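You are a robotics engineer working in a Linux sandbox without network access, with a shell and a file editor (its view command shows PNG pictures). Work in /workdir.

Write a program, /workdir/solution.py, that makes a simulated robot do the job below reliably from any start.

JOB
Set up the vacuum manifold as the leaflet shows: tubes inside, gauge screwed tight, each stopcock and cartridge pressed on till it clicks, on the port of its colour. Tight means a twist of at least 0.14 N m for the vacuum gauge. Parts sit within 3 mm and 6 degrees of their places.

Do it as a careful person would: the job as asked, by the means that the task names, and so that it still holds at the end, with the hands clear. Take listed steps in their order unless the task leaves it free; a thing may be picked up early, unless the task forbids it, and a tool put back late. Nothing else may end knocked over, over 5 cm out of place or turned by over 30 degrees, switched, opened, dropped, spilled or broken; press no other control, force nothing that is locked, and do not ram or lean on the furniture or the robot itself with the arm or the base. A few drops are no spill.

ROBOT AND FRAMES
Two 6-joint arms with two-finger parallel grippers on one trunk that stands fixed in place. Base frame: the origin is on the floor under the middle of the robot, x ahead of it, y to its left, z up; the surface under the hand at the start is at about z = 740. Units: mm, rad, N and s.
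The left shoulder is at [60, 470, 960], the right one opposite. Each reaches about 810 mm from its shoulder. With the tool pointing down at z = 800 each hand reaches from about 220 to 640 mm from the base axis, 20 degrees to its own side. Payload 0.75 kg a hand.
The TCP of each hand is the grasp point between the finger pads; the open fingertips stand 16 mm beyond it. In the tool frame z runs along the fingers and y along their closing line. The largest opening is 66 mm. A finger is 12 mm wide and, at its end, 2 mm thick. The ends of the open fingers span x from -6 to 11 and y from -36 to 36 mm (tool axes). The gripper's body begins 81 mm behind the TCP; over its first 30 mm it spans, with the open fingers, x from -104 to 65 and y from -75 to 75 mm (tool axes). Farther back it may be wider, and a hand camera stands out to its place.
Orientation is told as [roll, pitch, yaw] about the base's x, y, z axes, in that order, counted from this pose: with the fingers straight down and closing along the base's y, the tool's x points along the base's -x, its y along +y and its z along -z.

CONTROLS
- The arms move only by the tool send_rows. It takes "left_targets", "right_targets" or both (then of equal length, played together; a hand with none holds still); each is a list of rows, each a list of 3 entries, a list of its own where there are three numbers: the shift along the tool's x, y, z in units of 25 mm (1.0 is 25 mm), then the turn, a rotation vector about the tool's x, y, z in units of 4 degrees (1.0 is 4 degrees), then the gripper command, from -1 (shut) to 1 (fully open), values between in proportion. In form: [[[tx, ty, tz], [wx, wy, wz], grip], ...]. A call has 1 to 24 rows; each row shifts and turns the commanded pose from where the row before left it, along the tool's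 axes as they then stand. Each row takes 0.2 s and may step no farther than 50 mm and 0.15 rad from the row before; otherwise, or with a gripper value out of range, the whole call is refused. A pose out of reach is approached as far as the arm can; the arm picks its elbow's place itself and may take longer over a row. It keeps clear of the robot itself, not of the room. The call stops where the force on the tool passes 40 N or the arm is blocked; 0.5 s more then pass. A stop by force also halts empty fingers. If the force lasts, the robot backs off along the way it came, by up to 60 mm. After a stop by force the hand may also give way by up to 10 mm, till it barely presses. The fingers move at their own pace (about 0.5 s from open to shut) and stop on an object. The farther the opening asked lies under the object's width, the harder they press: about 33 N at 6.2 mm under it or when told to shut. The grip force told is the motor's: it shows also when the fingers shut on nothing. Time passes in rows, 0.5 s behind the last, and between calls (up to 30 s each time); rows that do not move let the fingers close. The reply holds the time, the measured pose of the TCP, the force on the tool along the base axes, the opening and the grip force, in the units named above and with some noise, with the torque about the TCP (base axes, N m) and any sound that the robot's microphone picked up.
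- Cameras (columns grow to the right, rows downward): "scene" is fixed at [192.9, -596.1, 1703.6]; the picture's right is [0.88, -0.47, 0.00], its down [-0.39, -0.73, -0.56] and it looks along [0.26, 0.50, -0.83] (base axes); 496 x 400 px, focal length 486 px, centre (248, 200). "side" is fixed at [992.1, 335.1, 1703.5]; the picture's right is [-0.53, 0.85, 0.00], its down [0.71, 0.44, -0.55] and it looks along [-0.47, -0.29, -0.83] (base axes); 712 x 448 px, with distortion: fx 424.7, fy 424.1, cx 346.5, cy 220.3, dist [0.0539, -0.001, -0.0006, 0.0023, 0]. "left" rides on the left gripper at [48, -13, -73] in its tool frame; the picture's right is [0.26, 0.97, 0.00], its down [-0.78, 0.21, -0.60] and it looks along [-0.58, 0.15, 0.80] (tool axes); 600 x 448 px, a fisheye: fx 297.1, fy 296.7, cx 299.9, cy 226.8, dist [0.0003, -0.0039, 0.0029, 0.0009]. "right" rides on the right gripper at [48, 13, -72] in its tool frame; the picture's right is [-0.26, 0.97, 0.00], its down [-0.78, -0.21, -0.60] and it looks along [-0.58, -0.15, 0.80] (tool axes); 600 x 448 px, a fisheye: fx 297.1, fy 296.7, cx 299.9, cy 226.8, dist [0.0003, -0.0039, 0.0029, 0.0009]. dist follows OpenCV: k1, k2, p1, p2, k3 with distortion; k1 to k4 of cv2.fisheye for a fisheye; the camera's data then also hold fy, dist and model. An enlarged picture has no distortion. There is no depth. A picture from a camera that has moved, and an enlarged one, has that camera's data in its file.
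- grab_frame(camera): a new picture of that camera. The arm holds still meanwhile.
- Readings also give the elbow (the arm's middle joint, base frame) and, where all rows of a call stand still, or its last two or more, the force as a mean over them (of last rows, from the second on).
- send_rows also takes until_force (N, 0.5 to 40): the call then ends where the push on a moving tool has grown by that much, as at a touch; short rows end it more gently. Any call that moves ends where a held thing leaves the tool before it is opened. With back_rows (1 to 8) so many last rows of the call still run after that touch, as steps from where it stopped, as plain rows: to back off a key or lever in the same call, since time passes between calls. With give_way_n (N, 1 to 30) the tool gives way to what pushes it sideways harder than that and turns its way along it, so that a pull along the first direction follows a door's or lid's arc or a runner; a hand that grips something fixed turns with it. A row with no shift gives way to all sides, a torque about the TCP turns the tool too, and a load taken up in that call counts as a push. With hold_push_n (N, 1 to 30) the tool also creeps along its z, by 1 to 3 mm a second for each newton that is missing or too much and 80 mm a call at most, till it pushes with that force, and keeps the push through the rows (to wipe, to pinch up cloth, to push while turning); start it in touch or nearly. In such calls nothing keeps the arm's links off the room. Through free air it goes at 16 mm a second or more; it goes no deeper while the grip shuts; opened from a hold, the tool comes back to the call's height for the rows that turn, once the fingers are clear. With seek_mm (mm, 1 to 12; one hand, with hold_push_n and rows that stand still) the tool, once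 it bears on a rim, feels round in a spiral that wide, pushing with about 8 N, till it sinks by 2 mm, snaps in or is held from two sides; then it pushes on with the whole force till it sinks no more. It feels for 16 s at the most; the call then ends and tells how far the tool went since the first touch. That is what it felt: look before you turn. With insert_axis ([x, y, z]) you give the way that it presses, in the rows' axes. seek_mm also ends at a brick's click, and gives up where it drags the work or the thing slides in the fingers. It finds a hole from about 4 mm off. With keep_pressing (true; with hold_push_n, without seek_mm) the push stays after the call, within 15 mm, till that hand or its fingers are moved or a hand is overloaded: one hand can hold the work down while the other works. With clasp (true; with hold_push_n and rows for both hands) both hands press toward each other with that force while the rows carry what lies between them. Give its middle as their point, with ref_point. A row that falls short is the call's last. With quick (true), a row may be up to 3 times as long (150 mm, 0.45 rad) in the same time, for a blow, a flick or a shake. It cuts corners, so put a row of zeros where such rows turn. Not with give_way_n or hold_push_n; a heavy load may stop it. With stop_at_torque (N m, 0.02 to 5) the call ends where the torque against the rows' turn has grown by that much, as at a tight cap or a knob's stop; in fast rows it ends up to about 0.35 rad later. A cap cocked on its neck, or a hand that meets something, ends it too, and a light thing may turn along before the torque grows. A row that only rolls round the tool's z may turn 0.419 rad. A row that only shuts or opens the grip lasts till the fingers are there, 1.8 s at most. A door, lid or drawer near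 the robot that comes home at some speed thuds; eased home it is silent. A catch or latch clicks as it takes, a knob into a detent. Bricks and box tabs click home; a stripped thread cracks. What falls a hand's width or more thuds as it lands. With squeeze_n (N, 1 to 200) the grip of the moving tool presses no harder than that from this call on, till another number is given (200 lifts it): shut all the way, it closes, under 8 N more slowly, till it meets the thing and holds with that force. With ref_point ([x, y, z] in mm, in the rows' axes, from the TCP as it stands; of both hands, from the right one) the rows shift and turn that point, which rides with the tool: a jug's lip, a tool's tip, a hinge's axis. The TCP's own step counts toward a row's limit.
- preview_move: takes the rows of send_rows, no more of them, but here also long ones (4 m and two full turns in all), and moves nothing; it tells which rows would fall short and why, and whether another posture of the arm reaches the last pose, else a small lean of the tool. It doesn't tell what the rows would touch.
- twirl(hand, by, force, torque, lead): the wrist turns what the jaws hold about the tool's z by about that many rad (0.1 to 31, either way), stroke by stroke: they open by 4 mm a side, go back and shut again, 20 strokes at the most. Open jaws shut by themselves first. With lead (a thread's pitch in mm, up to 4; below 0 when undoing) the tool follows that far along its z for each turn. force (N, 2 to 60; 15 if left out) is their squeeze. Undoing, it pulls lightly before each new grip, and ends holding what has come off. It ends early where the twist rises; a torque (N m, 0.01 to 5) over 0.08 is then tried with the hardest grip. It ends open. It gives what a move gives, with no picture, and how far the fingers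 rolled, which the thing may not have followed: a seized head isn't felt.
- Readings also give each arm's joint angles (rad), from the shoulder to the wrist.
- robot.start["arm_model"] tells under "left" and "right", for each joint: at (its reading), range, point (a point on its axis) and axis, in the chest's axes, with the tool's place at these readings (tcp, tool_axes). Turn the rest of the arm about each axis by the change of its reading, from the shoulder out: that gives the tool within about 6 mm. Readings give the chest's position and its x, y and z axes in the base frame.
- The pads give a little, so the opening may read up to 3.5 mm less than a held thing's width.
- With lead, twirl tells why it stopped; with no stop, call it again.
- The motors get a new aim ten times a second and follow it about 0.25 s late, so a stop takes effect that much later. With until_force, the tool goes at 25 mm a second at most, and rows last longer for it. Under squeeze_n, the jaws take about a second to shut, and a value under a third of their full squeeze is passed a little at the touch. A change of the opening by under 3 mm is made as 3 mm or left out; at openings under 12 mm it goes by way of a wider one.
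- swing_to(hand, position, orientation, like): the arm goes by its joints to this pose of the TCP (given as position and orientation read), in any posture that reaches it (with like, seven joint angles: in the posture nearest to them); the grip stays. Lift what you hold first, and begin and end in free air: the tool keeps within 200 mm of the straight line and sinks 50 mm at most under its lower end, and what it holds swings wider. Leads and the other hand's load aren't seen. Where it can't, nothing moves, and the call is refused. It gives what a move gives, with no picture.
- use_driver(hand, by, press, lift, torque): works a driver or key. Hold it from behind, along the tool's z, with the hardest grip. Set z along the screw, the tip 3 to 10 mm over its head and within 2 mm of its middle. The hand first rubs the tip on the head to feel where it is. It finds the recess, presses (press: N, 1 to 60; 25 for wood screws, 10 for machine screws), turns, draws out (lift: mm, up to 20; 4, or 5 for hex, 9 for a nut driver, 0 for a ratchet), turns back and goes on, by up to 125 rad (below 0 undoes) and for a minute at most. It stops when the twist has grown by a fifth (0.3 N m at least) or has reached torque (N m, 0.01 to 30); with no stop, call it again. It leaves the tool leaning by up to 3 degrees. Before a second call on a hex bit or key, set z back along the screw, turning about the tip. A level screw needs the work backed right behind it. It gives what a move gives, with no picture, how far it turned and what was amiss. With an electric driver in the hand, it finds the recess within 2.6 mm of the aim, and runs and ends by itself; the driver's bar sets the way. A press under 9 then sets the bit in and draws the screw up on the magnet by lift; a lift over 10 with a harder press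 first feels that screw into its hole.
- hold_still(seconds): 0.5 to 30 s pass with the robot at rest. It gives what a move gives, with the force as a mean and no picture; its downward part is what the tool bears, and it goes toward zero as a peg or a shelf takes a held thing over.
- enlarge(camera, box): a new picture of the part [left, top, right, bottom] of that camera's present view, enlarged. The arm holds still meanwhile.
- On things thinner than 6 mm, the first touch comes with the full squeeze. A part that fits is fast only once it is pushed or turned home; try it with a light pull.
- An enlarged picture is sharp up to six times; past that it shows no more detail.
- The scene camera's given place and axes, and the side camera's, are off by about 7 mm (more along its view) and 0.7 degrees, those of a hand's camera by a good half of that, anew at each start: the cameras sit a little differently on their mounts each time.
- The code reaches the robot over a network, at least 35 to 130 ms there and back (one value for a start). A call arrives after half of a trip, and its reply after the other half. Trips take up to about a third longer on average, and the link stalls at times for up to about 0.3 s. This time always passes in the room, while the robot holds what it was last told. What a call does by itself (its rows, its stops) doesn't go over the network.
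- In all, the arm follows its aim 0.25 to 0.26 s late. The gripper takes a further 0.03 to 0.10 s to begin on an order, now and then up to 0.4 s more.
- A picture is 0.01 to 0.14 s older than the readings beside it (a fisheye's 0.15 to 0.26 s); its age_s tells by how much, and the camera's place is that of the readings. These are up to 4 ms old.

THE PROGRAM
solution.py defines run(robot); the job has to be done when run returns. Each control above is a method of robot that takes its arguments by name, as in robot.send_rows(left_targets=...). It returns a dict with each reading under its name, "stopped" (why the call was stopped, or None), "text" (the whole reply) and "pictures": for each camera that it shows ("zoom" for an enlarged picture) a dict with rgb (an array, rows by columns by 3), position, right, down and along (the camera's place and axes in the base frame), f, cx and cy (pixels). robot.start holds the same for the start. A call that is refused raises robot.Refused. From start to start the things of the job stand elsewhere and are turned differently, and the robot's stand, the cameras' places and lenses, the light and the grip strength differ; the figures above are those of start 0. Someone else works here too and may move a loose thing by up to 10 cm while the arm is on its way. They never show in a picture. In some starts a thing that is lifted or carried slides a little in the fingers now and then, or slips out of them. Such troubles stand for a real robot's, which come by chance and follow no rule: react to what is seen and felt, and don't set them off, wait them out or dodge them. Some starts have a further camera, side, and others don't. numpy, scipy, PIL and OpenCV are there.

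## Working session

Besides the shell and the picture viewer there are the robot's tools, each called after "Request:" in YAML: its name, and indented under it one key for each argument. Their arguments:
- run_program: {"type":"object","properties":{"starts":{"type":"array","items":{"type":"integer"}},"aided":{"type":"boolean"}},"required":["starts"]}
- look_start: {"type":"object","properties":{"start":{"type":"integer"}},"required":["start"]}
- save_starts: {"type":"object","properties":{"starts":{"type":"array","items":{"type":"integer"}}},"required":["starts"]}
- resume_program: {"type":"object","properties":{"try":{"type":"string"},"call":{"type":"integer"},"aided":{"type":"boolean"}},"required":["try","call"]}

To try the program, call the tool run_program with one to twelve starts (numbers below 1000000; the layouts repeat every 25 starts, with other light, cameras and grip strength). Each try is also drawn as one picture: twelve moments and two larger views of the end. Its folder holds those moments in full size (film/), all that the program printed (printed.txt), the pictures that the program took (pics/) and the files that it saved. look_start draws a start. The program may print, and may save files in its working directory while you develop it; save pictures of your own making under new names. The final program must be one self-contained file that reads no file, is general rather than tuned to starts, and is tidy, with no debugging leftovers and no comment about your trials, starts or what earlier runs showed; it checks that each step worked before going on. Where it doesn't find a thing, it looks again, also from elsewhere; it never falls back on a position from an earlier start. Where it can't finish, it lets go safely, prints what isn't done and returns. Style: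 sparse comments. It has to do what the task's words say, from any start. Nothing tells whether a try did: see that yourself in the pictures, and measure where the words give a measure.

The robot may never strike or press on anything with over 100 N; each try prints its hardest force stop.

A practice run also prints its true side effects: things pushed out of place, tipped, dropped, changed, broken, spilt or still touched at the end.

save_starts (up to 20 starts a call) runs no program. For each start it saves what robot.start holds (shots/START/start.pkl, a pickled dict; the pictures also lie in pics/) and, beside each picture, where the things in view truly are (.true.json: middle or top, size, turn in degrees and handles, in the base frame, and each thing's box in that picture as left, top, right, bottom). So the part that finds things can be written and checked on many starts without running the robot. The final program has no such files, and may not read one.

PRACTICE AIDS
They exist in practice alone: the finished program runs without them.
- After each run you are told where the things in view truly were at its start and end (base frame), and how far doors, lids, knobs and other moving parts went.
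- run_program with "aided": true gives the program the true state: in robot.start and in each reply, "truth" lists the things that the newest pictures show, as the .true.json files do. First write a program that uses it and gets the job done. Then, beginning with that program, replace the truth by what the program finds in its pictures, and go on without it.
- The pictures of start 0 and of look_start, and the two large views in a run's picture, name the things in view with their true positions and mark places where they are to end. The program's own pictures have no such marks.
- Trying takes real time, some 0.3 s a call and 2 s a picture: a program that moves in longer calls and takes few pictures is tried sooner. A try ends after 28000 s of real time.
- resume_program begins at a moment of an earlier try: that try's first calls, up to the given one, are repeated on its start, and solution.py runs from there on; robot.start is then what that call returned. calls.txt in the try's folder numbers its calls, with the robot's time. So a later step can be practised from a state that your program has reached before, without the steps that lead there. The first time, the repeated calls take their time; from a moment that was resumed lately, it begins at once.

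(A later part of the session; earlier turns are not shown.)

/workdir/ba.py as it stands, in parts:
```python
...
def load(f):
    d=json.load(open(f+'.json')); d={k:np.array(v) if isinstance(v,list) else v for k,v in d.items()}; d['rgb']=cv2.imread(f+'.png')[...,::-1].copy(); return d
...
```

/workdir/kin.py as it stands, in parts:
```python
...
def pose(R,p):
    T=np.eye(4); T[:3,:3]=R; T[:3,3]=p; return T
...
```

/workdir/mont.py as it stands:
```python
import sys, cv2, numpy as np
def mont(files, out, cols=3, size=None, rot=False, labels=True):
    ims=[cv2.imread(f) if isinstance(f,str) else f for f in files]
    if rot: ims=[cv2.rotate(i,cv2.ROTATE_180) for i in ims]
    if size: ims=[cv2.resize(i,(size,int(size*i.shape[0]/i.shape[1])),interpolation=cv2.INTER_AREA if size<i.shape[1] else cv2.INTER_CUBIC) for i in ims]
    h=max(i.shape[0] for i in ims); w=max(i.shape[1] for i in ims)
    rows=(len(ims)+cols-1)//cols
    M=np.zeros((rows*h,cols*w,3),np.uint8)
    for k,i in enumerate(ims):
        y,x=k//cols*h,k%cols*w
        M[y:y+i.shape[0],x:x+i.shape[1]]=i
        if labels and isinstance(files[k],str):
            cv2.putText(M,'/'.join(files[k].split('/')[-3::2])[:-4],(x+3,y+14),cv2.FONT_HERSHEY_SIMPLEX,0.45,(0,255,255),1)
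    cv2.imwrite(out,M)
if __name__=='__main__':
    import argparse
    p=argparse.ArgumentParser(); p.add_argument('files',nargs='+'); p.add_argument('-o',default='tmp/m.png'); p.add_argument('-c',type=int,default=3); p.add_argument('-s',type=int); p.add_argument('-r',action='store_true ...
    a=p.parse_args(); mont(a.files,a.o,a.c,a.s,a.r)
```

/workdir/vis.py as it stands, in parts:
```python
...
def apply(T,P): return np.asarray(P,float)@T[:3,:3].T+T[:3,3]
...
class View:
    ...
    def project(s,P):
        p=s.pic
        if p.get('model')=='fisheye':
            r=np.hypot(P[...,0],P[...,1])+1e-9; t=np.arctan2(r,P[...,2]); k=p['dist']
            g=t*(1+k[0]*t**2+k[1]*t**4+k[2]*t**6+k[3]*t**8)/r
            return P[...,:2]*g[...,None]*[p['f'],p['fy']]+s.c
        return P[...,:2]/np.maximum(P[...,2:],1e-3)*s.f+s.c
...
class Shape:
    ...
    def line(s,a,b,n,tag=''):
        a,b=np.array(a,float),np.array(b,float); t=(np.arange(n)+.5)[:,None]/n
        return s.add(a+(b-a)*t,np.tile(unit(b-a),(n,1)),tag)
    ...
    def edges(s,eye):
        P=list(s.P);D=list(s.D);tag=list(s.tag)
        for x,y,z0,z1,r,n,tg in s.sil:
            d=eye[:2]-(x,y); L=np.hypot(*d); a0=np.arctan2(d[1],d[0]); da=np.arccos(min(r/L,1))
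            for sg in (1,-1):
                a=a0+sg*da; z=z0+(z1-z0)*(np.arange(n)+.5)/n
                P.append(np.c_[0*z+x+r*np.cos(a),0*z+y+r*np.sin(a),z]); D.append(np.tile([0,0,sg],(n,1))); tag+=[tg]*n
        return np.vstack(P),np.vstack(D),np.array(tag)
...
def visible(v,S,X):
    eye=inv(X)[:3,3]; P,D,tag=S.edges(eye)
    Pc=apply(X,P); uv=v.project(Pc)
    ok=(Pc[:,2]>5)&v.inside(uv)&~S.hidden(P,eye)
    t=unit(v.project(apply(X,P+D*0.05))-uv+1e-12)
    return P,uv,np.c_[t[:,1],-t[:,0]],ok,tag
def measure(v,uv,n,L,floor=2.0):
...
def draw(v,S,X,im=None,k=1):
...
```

View /workdir/tmp/a.png

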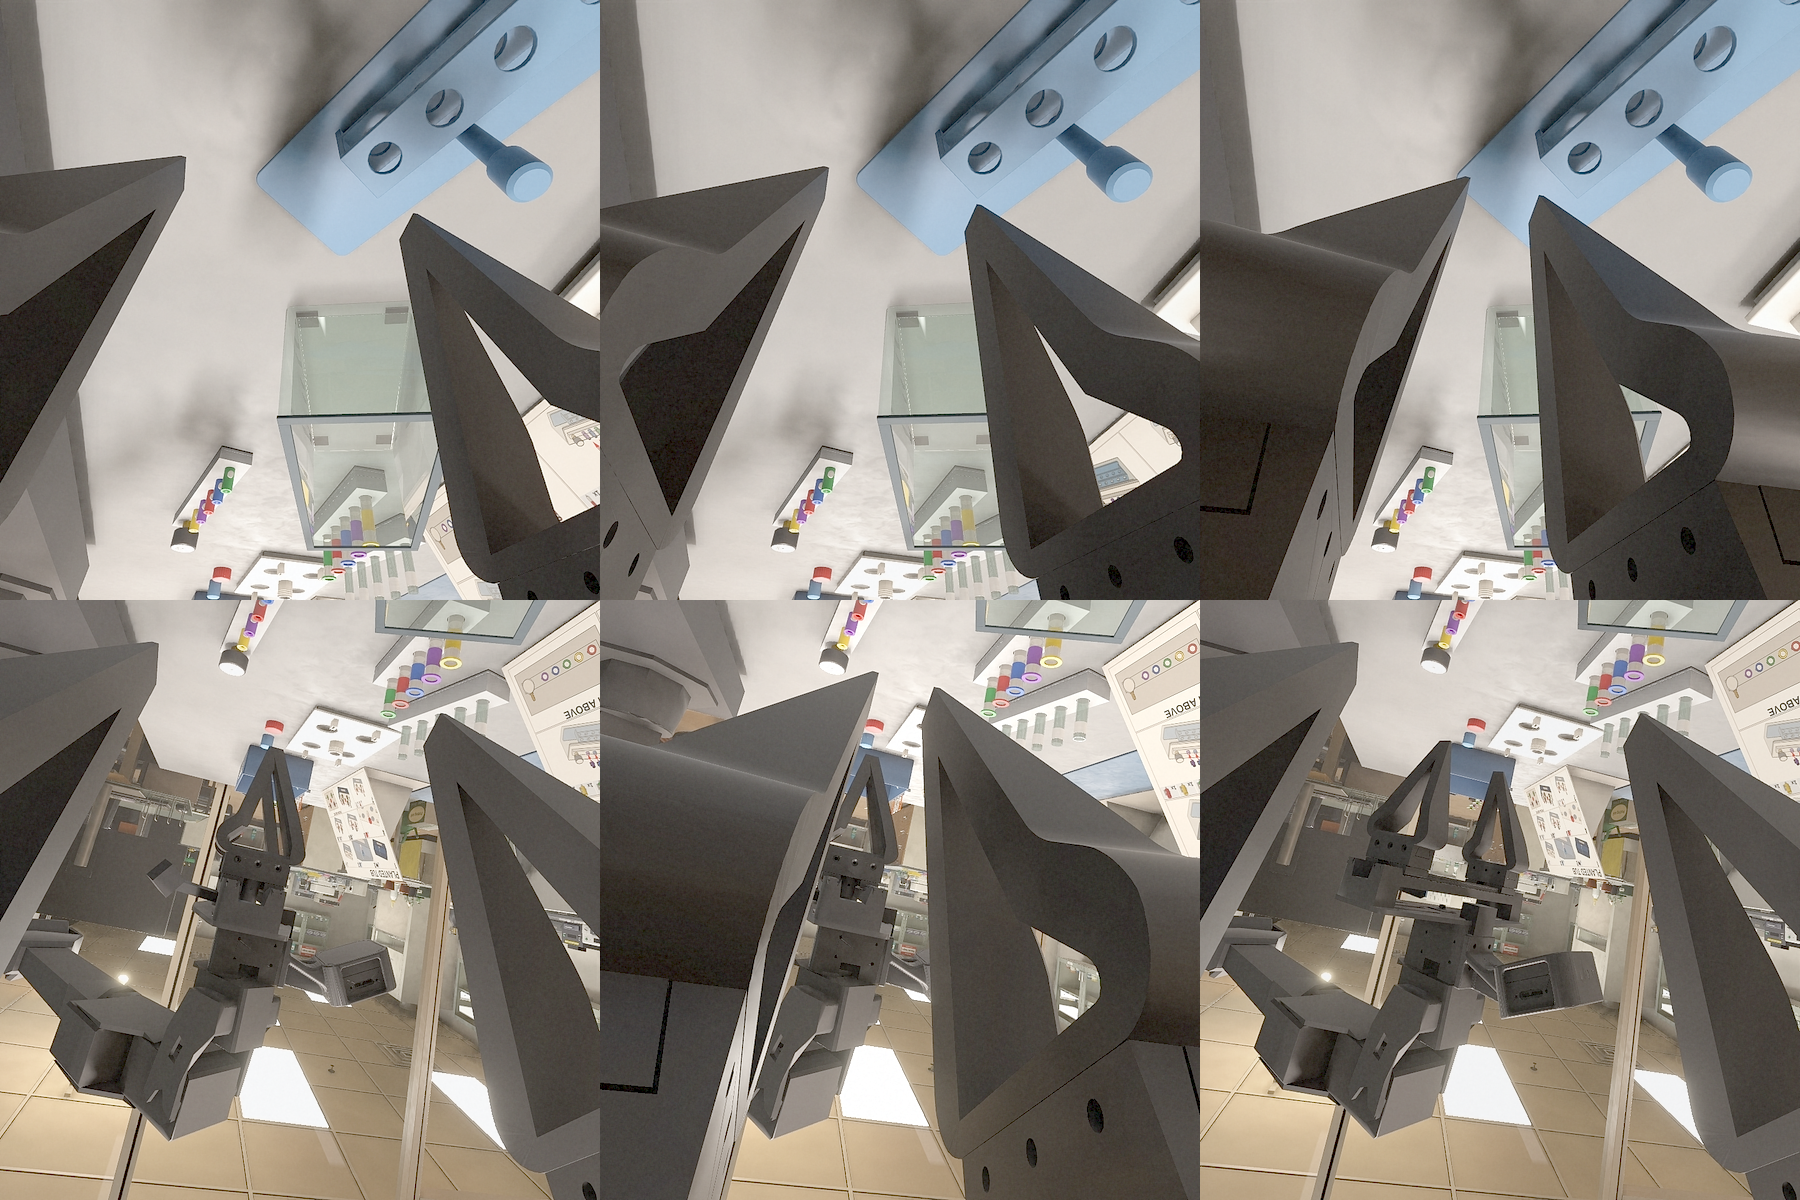

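```bash
cd /workdir && cat > t.py <<'EOF'
from ba import *
from scipy.optimize import least_squares
CAM={'left':pose(rot(np.radians([-31.17,-23.97,72.42])),[48.8,-12.6,-71.6]),'right':pose(rot(np.radians([-25.7,-33.35,100.78])),[48.1,12.5,-74.0])}
obs=[('left','005',66),('left','008',43),('right','006',66),('right','009',43)]
log=pickle.load(open('runs/007_start0/log.pkl','rb'))
V=[View(load(f'runs/007_start0/pics/{n}_zoom')) for h,n,g in obs]
def shape(p,g):
    s=Shape()
    for sg in (1,-1):
        Y=lambda y:sg*(g/2+y)
        s.line((4,Y(0),16),(-4,Y(0),16),8,'tip')
        s.line((p[0],Y(p[1]),14),(p[2],Y(p[3]),-25),25,'outer')
        s.line((p[4],Y(p[5]),14),(p[6],Y(p[7]),-40),25,'inner')
    return s
p0=np.array([5.2,2,7,12,-5.4,0.2,-19,6.])
x=np.r_[p0,1.45,.3,1.3,-2.35,-2.2,4.7,np.zeros(6)]
def X(x,h):
    i=8 if h=='left' else 11
    return pose(rot(x[i+6:i+9]),[0,0,0])@inv(CAM[h])@pose(np.eye(3),x[i:i+3])
for L in (30,30,20,12,8,5,3,3,3):
    data=[]
    for (h,n,g),v in zip(obs,V):
        P,uv,nn,ok,tag=visible(v,shape(x,g),X(x,h)); off,gg=measure(v,uv,nn,L,floor=8); ok&=gg>0
        data.append((ok,uv+off[:,None]*nn,nn))
    def f(x):
        r=[((v.project(apply(X(x,h),shape(x,g).edges(np.zeros(3))[0]))-t)*nn).sum(1)[ok] for (h,n,g),v,(ok,t,nn) in zip(obs,V,data)]
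        return np.r_[np.concatenate(r),(x[:8]-p0)*0.05,(x[0]+x[4]+.2)*5,x[14:]/0.008]
    x=least_squares(f,x,loss='soft_l1').x
    print(L,x[:14],np.degrees(x[14:]),np.abs(f(x)).mean())
mont([draw(v,shape(x,g),X(x,h)) for (h,n,g),v in zip(obs,V)],'tmp/a.png',2)
EOF
python3 t.py
```

```text
30 [  5.7    5.66  15.25   0.8   -5.9    0.13 -25.8    5.94   1.65  -0.05   1.67  -1.57  -2.21   4.6 ] [-0.05  0.23  0.19 -0.02 -0.07 -0.13] 3.2864255006190106
30 [  4.78   2.77  16.89   1.86  -4.96  -0.84 -24.35   4.65   3.99   2.81   1.29   1.22  -5.27   4.56] [ 0.14 -1.59  1.42 -0.11  1.83 -1.53] 2.962824642604114
20 [  5.38   0.67  16.71   5.63  -5.6   -0.17 -26.23   5.7    2.48   0.92   1.49  -0.8   -3.88   4.35] [-0.04 -0.4   0.43  0.04  0.86 -0.39] 0.7374252268710876
12 [  5.45   1.    15.29  11.71  -5.66  -0.02 -25.65   5.63   1.94   0.47   1.64  -1.58  -2.62   4.44] [-0.05 -0.09  0.36  0.04  0.15 -0.14] 0.16645421257437928
8 [  5.35   2.14  13.85  17.27  -5.55   0.05 -25.35   5.61   1.6    0.09   1.71  -1.95  -2.25   4.49] [-0.1   0.12  0.25  0.02 -0.06 -0.07] 0.07512770969875428
5 [  5.26   2.88  13.29  19.58  -5.46   0.08 -25.15   5.6    1.41  -0.08   1.74  -2.15  -2.08   4.52] [-0.12  0.21  0.22  0.02 -0.15 -0.04] 0.06504600119125989
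3 [  5.26   2.98  13.22  19.85  -5.46   0.09 -25.15   5.61   1.39  -0.09   1.75  -2.18  -2.06   4.52] [-0.12  0.22  0.21  0.02 -0.16 -0.03] 0.05976484744227442
3 [  5.25   3.02  13.21  19.89  -5.45   0.09 -25.15   5.61   1.38  -0.09   1.75  -2.2   -2.05   4.52] [-0.12  0.22  0.21  0.02 -0.17 -0.02] 0.06034891537696989
3 [  5.25   3.04  13.21  19.9   -5.45   0.09 -25.15   5.61   1.38  -0.1    1.75  -2.2   -2.05   4.52] [-0.12  0.22  0.21  0.02 -0.17 -0.02] 0.06045666521093437
```

View /workdir/tmp/a.png

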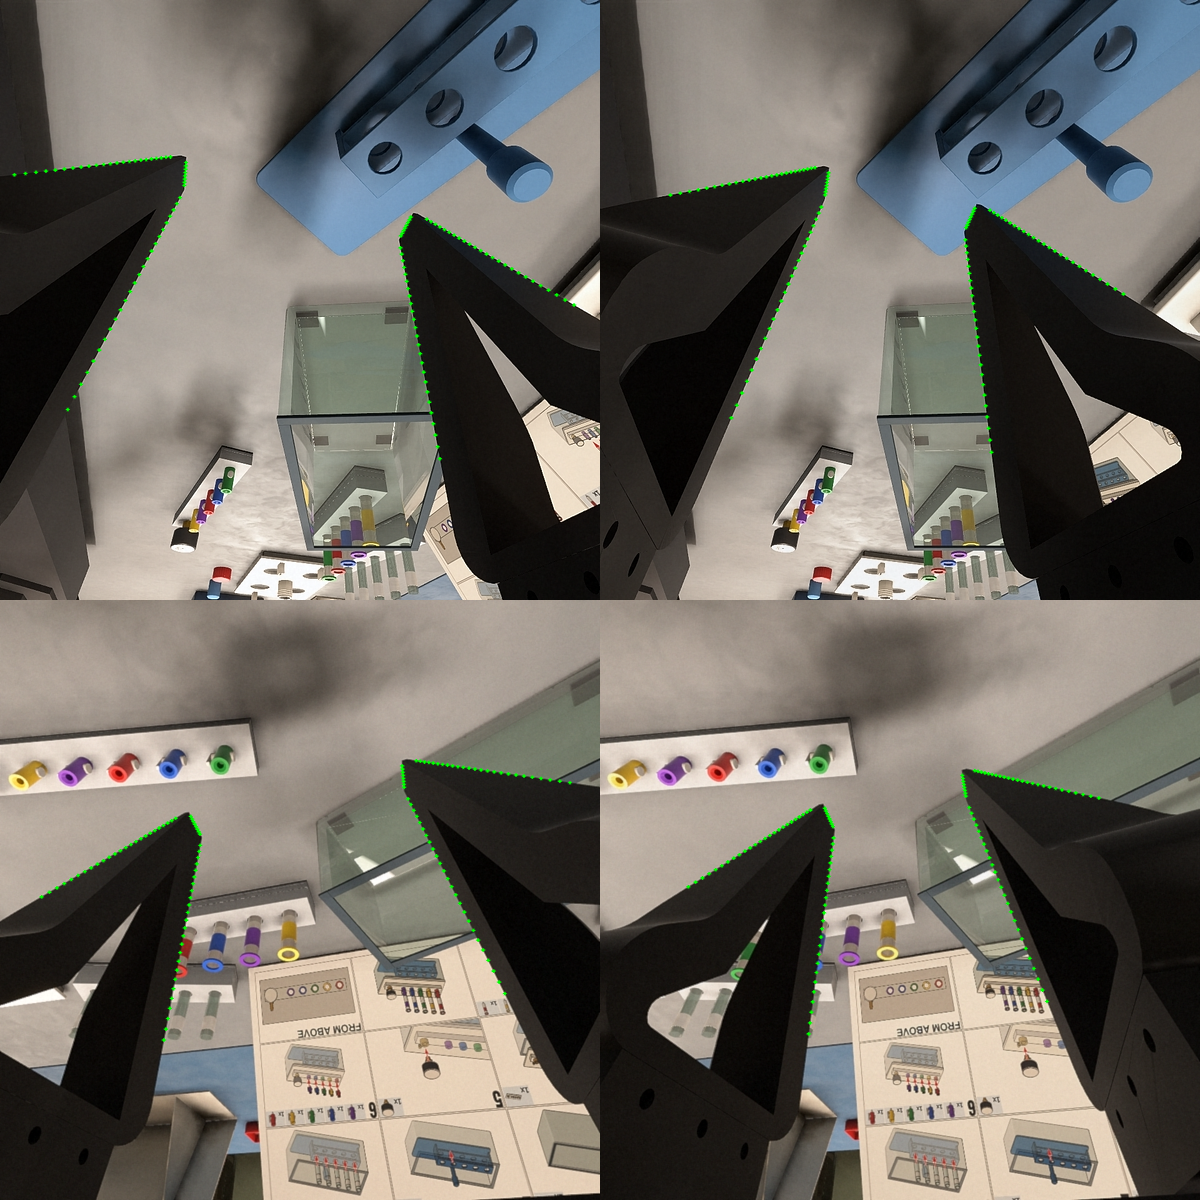

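```bash
mkdir -p /workdir/src && cd /workdir/src && cat > a_geometry.py <<'EOF'
"""Sets up the vacuum manifold: carrier, tubes, lid, gauge, stopcocks, cartridges.

Things are found by fitting their edges to the hand cameras' pictures, and the same fits calibrate the arms.
Lengths are in mm, poses are 4 x 4 matrices, headings and tilts are in degrees.
"""
import itertools

import cv2
import numpy as np
from scipy.optimize import linear_sum_assignment
from scipy.spatial import ConvexHull
from scipy.spatial.transform import Rotation

TABLE = 740.0
DOWN = np.diag([-1.0, 1.0, -1.0])


class Failed(Exception):
    """A step cannot be finished."""


# ---------------------------------------------------------------- geometry

def rot(vector):
    return cv2.Rodrigues(np.array(vector, float))[0]


def rotvec(R):
    axis = np.array([R[2, 1] - R[1, 2], R[0, 2] - R[2, 0], R[1, 0] - R[0, 1]]) / 2
    sine, cosine = np.linalg.norm(axis), (np.trace(R) - 1) / 2
    if cosine < -0.9:
        return Rotation.from_matrix(R).as_rotvec()
    return axis * (np.arctan2(sine, cosine) / sine if sine > 1e-12 else 1.0)


def pose(R, position):
    T = np.eye(4)
    T[:3, :3], T[:3, 3] = R, position
    return T


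def inv(T):
    return pose(T[:3, :3].T, -T[:3, :3].T @ T[:3, 3])


def shift(x=0.0, y=0.0, z=0.0):
    return pose(np.eye(3), [x, y, z])


def spin(degrees):
    return pose(rot([0, 0, np.radians(degrees)]), [0, 0, 0])


def twist(step):
    return pose(rot(step[3:]), step[:3])


def untwist(T):
    return np.r_[T[:3, 3], rotvec(T[:3, :3])]


def apply(T, points):
    return np.asarray(points, float) @ T[:3, :3].T + T[:3, 3]


def unit(v):
    return v / (np.linalg.norm(v, axis=-1, keepdims=True) + 1e-12)


def wrap(degrees):
    return (degrees + 180) % 360 - 180


def yaw_of(T):
    return np.degrees(np.arctan2(T[1, 0], T[0, 0]))


def lean_of(T):
    return np.degrees(np.arccos(np.clip(T[2, 2], -1, 1)))


def tool(heading, tilt, position=(0, 0, 0)):
    """A tool pose whose fingers lean from straight down toward the heading."""
    return pose(rot([0, 0, np.radians(heading)]) @ rot([0, -np.radians(tilt), 0]) @ DOWN, position)


def between(A, B, share):
    turn = rotvec(A[:3, :3].T @ B[:3, :3])
    return pose(A[:3, :3] @ rot(turn * share), A[:3, 3] + (B[:3, 3] - A[:3, 3]) * share)


def apart(A, B):
    """Distance (mm) and angle (rad) between two poses."""
    step = untwist(inv(A) @ B)
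    return np.linalg.norm(step[:3]), np.linalg.norm(step[3:])


EOF
cat > b_shapes.py <<'EOF'
# ---------------------------------------------------------------- shapes

class Shape:
    """Edges to look for, and convex solids (as planes) that hide edges or stand in the way."""

    def __init__(self):
        self.points, self.dirs = np.zeros((0, 3)), np.zeros((0, 3))
        self.flanks, self.solids, self.glass = [], [], []

    def edge(self, points, dirs):
        self.points = np.vstack([self.points, points])
        self.dirs = np.vstack([self.dirs, dirs])
        return self

    def line(self, a, b, n):
        a, b = np.array(a, float), np.array(b, float)
        return self.edge(a + np.outer((np.arange(n) + 0.5) / n, b - a), np.tile(unit(b - a), (n, 1)))

    def ring(self, z, r, x=0.0, y=0.0, n=20):
        angle = (np.arange(n) + 0.5) * 2 * np.pi / n
        c, s = np.cos(angle), np.sin(angle)
        return self.edge(np.c_[x + r * c, y + r * s, np.full(n, z)], np.c_[-s, c, np.zeros(n)])

    def rect(self, x0, x1, y0, y1, z, corner=0.0, pitch=6.0):
        nx, ny = max(3, int((x1 - x0) / pitch)), max(3, int(1.5 * (y1 - y0) / pitch))
        for y in (y0, y1):
            self.line((x0 + corner, y, z), (x1 - corner, y, z), nx)
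        for x in (x0, x1):
            self.line((x, y0 + corner, z), (x, y1 - corner, z), ny)
        return self

    def posts(self, x0, x1, y0, y1, z0, z1, n=4):
        for x, y in itertools.product((x0, x1), (y0, y1)):
            self.line((x, y, z0), (x, y, z1), n)
        return self

    def box(self, x0, x1, y0, y1, z0, z1, glass=False):
        planes = np.c_[np.vstack([-np.eye(3), np.eye(3)]), [x0, y0, z0, -x1, -y1, -z1]]
        (self.glass if glass else self.solids).append(planes)
        return self

    def drum(self, z0, z1, r, x=0.0, y=0.0, n=0, glass=False):
        """An upright cylinder, with n edge points on each flank."""
        angle = np.arange(12) * np.pi / 6
        c, s = np.cos(angle), np.sin(angle)
        planes = np.vstack([np.c_[c, s, 0 * c, -(0.97 * r + c * x + s * y)], [0, 0, -1, z0], [0, 0, 1, -z1]])
        (self.glass if glass else self.solids).append(planes)
        return self.flank(z0, z1, r, x, y, n) if n else self

    def flank(self, z0, z1, r, x=0.0, y=0.0, n=4):
        self.flanks += [(x, y, z, r) for z in z0 + (z1 - z0) * (np.arange(n) + 0.5) / n]
        return self

    def hull(self, points):
        self.solids.append(np.unique(ConvexHull(points).equations.round(6), axis=0))
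        return self

    def add(self, other, x=0.0, y=0.0, z=0.0, edges=True):
        offset = np.array([x, y, z], float)
        for mine, theirs in ((self.solids, other.solids), (self.glass, other.glass)):
            mine += [np.c_[p[:, :3], p[:, 3] - p[:, :3] @ offset] for p in theirs]
        if edges:
            self.edge(other.points + offset, other.dirs)
            self.flanks += [(a + x, b + y, c + z, r) for a, b, c, r in other.flanks]
        return self

    def outline(self, eye):
        if not self.flanks:
            return self.points, self.dirs
        x, y, z, r = np.array(self.flanks).T
        toward = np.arctan2(eye[1] - y, eye[0] - x)
        spread = np.arccos(np.minimum(r / np.hypot(eye[0] - x, eye[1] - y), 1))
        sides = [np.c_[x + r * np.cos(a), y + r * np.sin(a), z] for a in (toward - spread, toward + spread)]
        return np.vstack([self.points] + sides), np.vstack([self.dirs, np.tile([0, 0, 1.0], (2 * len(x), 1))])

    def hides(self, points, eye, grow):
        hidden = np.zeros(len(points), bool)
        for planes in self.solids:
            start = points @ planes[:, :3].T + planes[:, 3] - grow
            slope = planes[:, :3] @ eye + planes[:, 3] - grow - start
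            slope[np.abs(slope) < 1e-9] = 1e-9
            cross = -start / slope
            hidden |= np.where(slope < 0, cross, 0).max(1).clip(0) < np.where(slope > 0, cross, 1).min(1).clip(None, 1)
        return hidden

    def distance(self, points):
        """A lower bound on the distance from the nearest point to the solids."""
        return min([(points @ p[:, :3].T + p[:, 3]).max(1).min() for p in self.solids + self.glass], default=np.inf)


def finger_edges(gap):
    shape = Shape()
    for side in (1, -1):
        y = side * gap / 2
        shape.line((4, y, 16), (-4, y, 16), 8)
        shape.line((5.25, y + side * 3.04, 14), (13.2, y + side * 19.9, -25), 24)
        shape.line((-5.45, y + side * 0.09, 14), (-25.15, y + side * 5.61, -40), 24)
    return shape


# Cuts through a finger: z, least and greatest x, inner and outer y beyond half the opening.
FINGER = [(16, -5, 5, 0, 2.2), (-25, -19.7, 13.2, 4, 19.9), (-33, -22.6, 25, 5, 30), (-62, -33, 25, 7.8, 34)]


def finger_corners(gap, side, cuts):
    return [(x, side * (gap / 2 + y), z) for z, x0, x1, y0, y1 in cuts for x in (x0, x1) for y in (y0, y1)]


def finger_solids(gap):
    shape = Shape()
    for side, i in itertools.product((1, -1), range(len(FINGER) - 1)):
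        shape.hull(finger_corners(gap, side, FINGER[i:i + 2]))
    return shape


def hand_points(gap, lens):
    """Points on the outside of a gripper with its cameras."""
    cuts = [np.array(a) + (np.array(b) - a) * t
            for a, b, n in zip(FINGER, FINGER[1:], (8, 1, 3)) for t in np.arange(n + 1) / n]
    fingers = finger_corners(gap, 1, cuts) + finger_corners(gap, -1, cuts)
    body = list(itertools.product((-30, 0, 30), np.linspace(-75, 75, 7), (-81, -111)))
    housing = list(itertools.product((-104, -70), (-25, 0, 25), (-95, -140)))
    camera = lens + np.array(list(itertools.product((-12, 3, 18), (-14, 0, 14), (7, -18))))
    return np.vstack([fingers, body, housing, camera])


PORTS = [(-100.0 + 35 * i, -15.0) for i in range(5)]
GAUGE_PORT = (100.0, -15.0)
PORT_TOP = 47.0
RIM = 105.0
TANK_FLOOR = 10.0
LID_PLUG = 9.0
HOLE_TOP = 51.0
KNOB = (0.0, 18.0, 84.0)
BAR = (-10.0, -15.0, 39.0)


def tank_shape():
    shape = Shape().rect(-130, 130, -58, 58, RIM).rect(-121.4, 121.4, -49.1, 49.1, RIM)
    shape.posts(-130, 130, -58, 58, 2, 103, 6)
    for a, b in itertools.product((-110, 110), (-40, 40)):
        shape.rect(a - 10, a + 10, b - 10, b + 10, 1.5, pitch=9)
    for wall in ((-130, -122, -58, 58), (122, 130, -58, 58), (-130, 130, -58, -50), (-130, 130, 50, 58)):
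        shape.box(*wall, 0, RIM, glass=True).box(*wall, RIM - 2, RIM)
    return shape


def carrier_shape():
    shape = Shape().rect(-119, 119, -47, 47, 4, corner=9, pitch=8).box(-119, 119, -47, 47, 0, 4)
    block = (-117, 57, -31, 1)
    shape.rect(*block, HOLE_TOP).box(*block, 4, HOLE_TOP).posts(*block, 4, HOLE_TOP)
    for x, y in PORTS:
        shape.ring(HOLE_TOP, 8.7, x, y)
    x, y = KNOB[:2]
    shape.drum(4, 66, 6, x, y, 8).drum(70, 89.5, 9, x, y, 6).ring(92, 6.5, x, y)
    return shape.drum(89, 92, 6.5, x, y)


def lid_shape():
    shape = Shape().rect(-130, 130, -58, 58, 21, corner=4).box(-130, 130, -58, 58, LID_PLUG, 21)
    bar = (-117.3, 117.3, -29.9, -0.5)
    shape.rect(*bar, 36, corner=3).box(*bar, 21, 36).box(-121, 121, -49, 49, 0, LID_PLUG)
    for (x, y), outer, inner in zip(PORTS + [GAUGE_PORT], [8.4] * 5 + [9.9], [4.6] * 5 + [6.6]):
        shape.ring(PORT_TOP, outer, x, y).ring(36, outer, x, y).ring(PORT_TOP, inner, x, y, 12)
        shape.drum(36, PORT_TOP, outer, x, y, 3)
    return shape


def rack_shape(x0, x1, height):
    shape = Shape().rect(x0, x1, -22, 22, height).rect(x0, x1, -22, 22, 0, pitch=12)
    return shape.box(x0, x1, -22, 22, 0, height).posts(x0, x1, -22, 22, 0, height, 3)


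class Kind:
    """A kind of part, standing upright with its foot at the origin."""

    def __init__(self, name, shape, length, radius, grip, slots, foot, paint=None):
        self.name, self.shape, self.length, self.radius = name, shape, length, radius
        self.grip, self.slots, self.foot, self.paint = grip, slots, foot, paint


SLOTS = [-80.0, -40.0, 0.0, 40.0, 80.0]
TUBE = Kind('tube', Shape().drum(0, 85, 8, glass=True).flank(8, 85, 8, n=24).ring(85, 8).ring(62, 8).ring(78.2, 8)
            .drum(62, 78.2, 8), 85, 8, 80, SLOTS, 5)
STOPCOCK = Kind('stopcock', Shape().drum(9, 35, 6).drum(25, 35, 7, n=5).ring(35, 7).ring(35, 2.4, n=8).ring(9, 6)
                .drum(0, 9, 2).box(6, 12.5, -1.5, 1.5, 12, 28), 35, 7, 34, SLOTS, 7, (30, 7))
CARTRIDGE = Kind('cartridge', Shape().drum(39, 60, 7.85, n=8).ring(39, 7.85).ring(60, 7.85).drum(73, 75, 10.45)
                 .ring(73, 10.45).ring(75, 10.45).ring(75, 6.7).drum(10, 73, 7.75, glass=True)
                 .drum(0, 10, 2, glass=True), 75, 7.75, 66, SLOTS, 5, (50, 7.85))
GAUGE = Kind('gauge', Shape().drum(23, 41.5, 20, n=5).ring(23, 20, n=36).ring(43.4, 18, n=36).drum(0, 23, 6),
             43.4, 20, 41, [137.0], 7)


EOF
cat > c_vision.py <<'EOF'
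# ---------------------------------------------------------------- vision

class View:
    """A picture, the camera's pose, and the (shape, pose in the camera, margin) of what may block the sight."""

    def __init__(self, picture, camera=np.eye(4)):
        self.camera, self.blockers = camera, []
        self.rgb = picture['rgb'].astype(np.float32)
        self.image = cv2.GaussianBlur(np.sqrt(self.rgb * 255), (0, 0), 0.7)
        self.size = np.array(self.rgb.shape[1::-1])
        self.focal = np.array([picture['f'], picture.get('fy', picture['f'])])
        self.centre = np.array([picture['cx'], picture['cy']]) - 0.5
        self.dist = picture['dist'] if picture.get('model') == 'fisheye' else None

    def project(self, points):
        if self.dist is None:
            return points[..., :2] / np.maximum(points[..., 2:], 1e-3) * self.focal + self.centre
        r = np.hypot(points[..., 0], points[..., 1]) + 1e-9
        angle = np.arctan2(r, points[..., 2])
        bent = angle * np.polyval([*self.dist[::-1], 1], np.minimum(angle, 1.3) ** 2)
        return points[..., :2] * (bent / r)[..., None] * self.focal + self.centre

    def sample(self, pixels, image=None):
        pixels = pixels.astype(np.float32)
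        return cv2.remap(self.image if image is None else image, pixels[..., 0], pixels[..., 1],
                         cv2.INTER_LINEAR, borderMode=cv2.BORDER_REPLICATE)

    def sees(self, points):
        pixels = self.project(points)
        seen = (points[:, 2] > 5) & (pixels > 4).all(1) & (pixels < self.size - 5).all(1)
        for shape, X, margin in self.blockers:
            seen[seen] = ~shape.hides(apply(inv(X), points[seen]), inv(X)[:3, 3], margin)
        return seen

    def edges(self, shape, X):
        """The shape's edge points in sight, their pixels and normals, and their share of all that face the camera."""
        eye = inv(X)[:3, 3]
        points, dirs = shape.outline(eye)
        facing = ~shape.hides(points, eye, -0.3)
        seen = facing & self.sees(apply(X, points))
        points, dirs = points[seen], dirs[seen]
        pixels = self.project(apply(X, points))
        along = unit(self.project(apply(X, points + 0.05 * dirs)) - pixels)
        return points, pixels, along[:, ::-1] * [1, -1], seen.sum() / max(facing.sum(), 1)

    def nearest_edge(self, pixels, normals, span, floor):
        """How far along each normal the likeliest edge lies, and whether there is one."""
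        steps = np.arange(-span - 2, span + 3.0)
        across = pixels[:, None] + steps[None, :, None] * normals[:, None]
        along = (normals[:, ::-1] * [1, -1])[:, None]
        profile = sum(self.sample(across + k * along) for k in (-1.5, 0, 1.5)) / 3
        slope = np.linalg.norm(profile[:, 2:] - profile[:, :-2], axis=-1) / 2
        before, here, after = slope[:, :-2], slope[:, 1:-1], slope[:, 2:]
        peaks = (here >= before) & (here > after) & (here > floor)
        merit = peaks * np.sqrt(here) * np.exp(-(steps[2:-2] / span) ** 2)
        best = np.arange(len(pixels)), merit.argmax(1)
        bend = np.minimum(before[best] - 2 * here[best] + after[best], -1e-6)
        found = peaks[best]
        return found * (steps[2:-2][best[1]] + (before[best] - after[best]) / (2 * bend)), found

    def colour(self, points):
        """Median colour at the points in sight, with the cast of the light taken out; None if they are hidden."""
        seen = self.sees(points)
        if not seen.any():
            return None
        return np.median(self.sample(self.project(points[seen])[None], self.rgb)[0], axis=0) / self.white()

    def white(self):
        pixels = self.rgb[::6, ::6].reshape(-1, 3) + 1
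        grey = pixels[(pixels.min(1) > 0.6 * pixels.max(1)) & (pixels.max(1) > 50) & (pixels.max(1) < 245)]
        return np.median(grey / grey.mean(1, keepdims=True), axis=0) if len(grey) > 50 else np.ones(3)


class Fit:
    """The pose X of a shape in the camera; score is the share of its edge points in sight that lie on an edge."""

    def __init__(self, view, shape, X, sigma, spans=(14, 10, 7, 5, 4, 3, 3), prior=None, floor=2.0):
        self.X, self.score, self.share, self.count, self.info = X, 0.0, 0.0, 0, np.zeros((6, 6))
        prior = X if prior is None else prior
        stiffness = np.diag(1 / np.square(sigma if len(sigma) == 6 else np.repeat(sigma, 3)))
        for span in spans:
            points, pixels, normals, self.share = view.edges(shape, self.X)
            if len(points) < 8:
                self.score = 0.0
                return
            offset, found = view.nearest_edge(pixels, normals, span, floor)
            goal, scale = pixels + offset[:, None] * normals, max(span / 4, 0.7)
            nudged = [view.project(apply(self.X @ twist(step), points)) for step in 1e-4 * np.eye(6)]
            slopes = ((np.array(nudged) - pixels) * normals).sum(2).T / 1e-4
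            for _ in range(3):
                error = ((goal - view.project(apply(self.X, points))) * normals).sum(1)
                weight = found / (1 + (error / scale) ** 2) ** 2 / (2 * scale) ** 2
                self.info = slopes.T @ (weight[:, None] * slopes)
                pull = slopes.T @ (weight * error) - stiffness @ untwist(inv(prior) @ self.X)
                self.X = self.X @ twist(np.linalg.solve(self.info + stiffness, pull))
            hits = found & (np.abs(error) < 1.1)
            self.score, self.count = hits.mean(), hits.sum()


def edge_maps(image, full=6.0):
    """Eight blurred maps of how clear an edge is, one for each direction of its normal."""
    gx, gy = cv2.Sobel(image, -1, 1, 0) / 8, cv2.Sobel(image, -1, 0, 1) / 8
    slopes = [np.linalg.norm(gx * np.cos(a) + gy * np.sin(a), axis=-1) for a in np.arange(8) * np.pi / 8]
    maps = []
    for k in range(8):
        clear = cv2.dilate(np.clip((slopes[k] - slopes[(k + 4) % 8]) / full, 0, 1), np.ones((3, 3)))
        clear = cv2.GaussianBlur(clear, (0, 0), 1.5)
        maps.append(clear - cv2.blur(clear, (25, 25)))
    return np.array(maps)


def direction_bins(normals):
    return np.round(np.arctan2(normals[:, 1], normals[:, 0]) * 8 / np.pi).astype(int) % 8


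def search(view, shape, height, centre, radius, yaws, count=8):
    """The likeliest poses in the room of a shape that stands level at this height."""
    cell, pad = 2.0, 90
    half = int(radius / cell) + pad
    grid = np.stack(np.meshgrid(*[np.arange(-half, half + 1) * cell + c for c in centre[:2]]), -1)
    keep = (shape.dirs[:, 2] == 0) & (shape.points[:, 2] > 1) & ~shape.hides(shape.points, np.array([0, 0, 1e4]), -0.3)
    points, dirs = shape.points[keep][::2], shape.dirs[keep][::2]
    maps = {}
    for z in np.unique(points[:, 2]):
        level = apply(inv(view.camera), np.dstack([grid, np.full(grid.shape[:2], height + z)]))
        seen = view.sees(level[::4, ::4].reshape(-1, 3)).reshape(level[::4, ::4].shape[:2]).astype(np.float32)
        seen = cv2.erode(cv2.resize(seen, grid.shape[1::-1]), np.ones((5, 5)))
        maps[z] = edge_maps(view.sample(view.project(level))) * seen
    width = 2 * (half - pad) + 1
    found = []
    for yaw in yaws:
        cells = np.round(apply(spin(yaw), points)[:, :2] / cell).astype(int) + pad
        bins = direction_bins(apply(spin(yaw + 90), dirs))
        total = sum(maps[z][k, j:j + width:2, i:i + width:2] for z, k, (i, j) in zip(points[:, 2], bins, cells))
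        for _ in range(3):
            j, i = np.unravel_index(total.argmax(), total.shape)
            found.append((total[j, i], *grid[2 * j + pad, 2 * i + pad], yaw))
            total[max(j - 4, 0):j + 5, max(i - 4, 0):i + 5] = -np.inf
    best = []
    for _, x, y, yaw in sorted(found, reverse=True):
        if len(best) < count and all(np.hypot(x - a, y - b) > 15 or abs(wrap(yaw - c)) > 8 for a, b, c in best):
            best.append((x, y, yaw))
    return [shift(x, y, height) @ spin(yaw) for x, y, yaw in best]


def best_guesses(view, shape, guesses, count):
    """Of many poses of a shape in the camera, those whose edges fall best on the picture's."""
    maps = edge_maps(cv2.pyrDown(view.image), 10.0)
    merits = []
    for X in guesses:
        _, pixels, normals, _ = view.edges(shape, X)
        i, j = (pixels / 2).round().astype(int).T
        merits.append(maps[direction_bins(normals), j, i].sum())
    return [guesses[i] for i in np.argsort(merits)[::-1][:count]]


def saturation(rgb):
    return 1 - (rgb.min() + 4) / (rgb.max() + 4)


def hue(rgb):
    return np.degrees(np.arctan2(np.sqrt(3) * (rgb[1] - rgb[2]), 2 * rgb[0] - rgb[1] - rgb[2]))


EOF
```

```text
(no output)
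```

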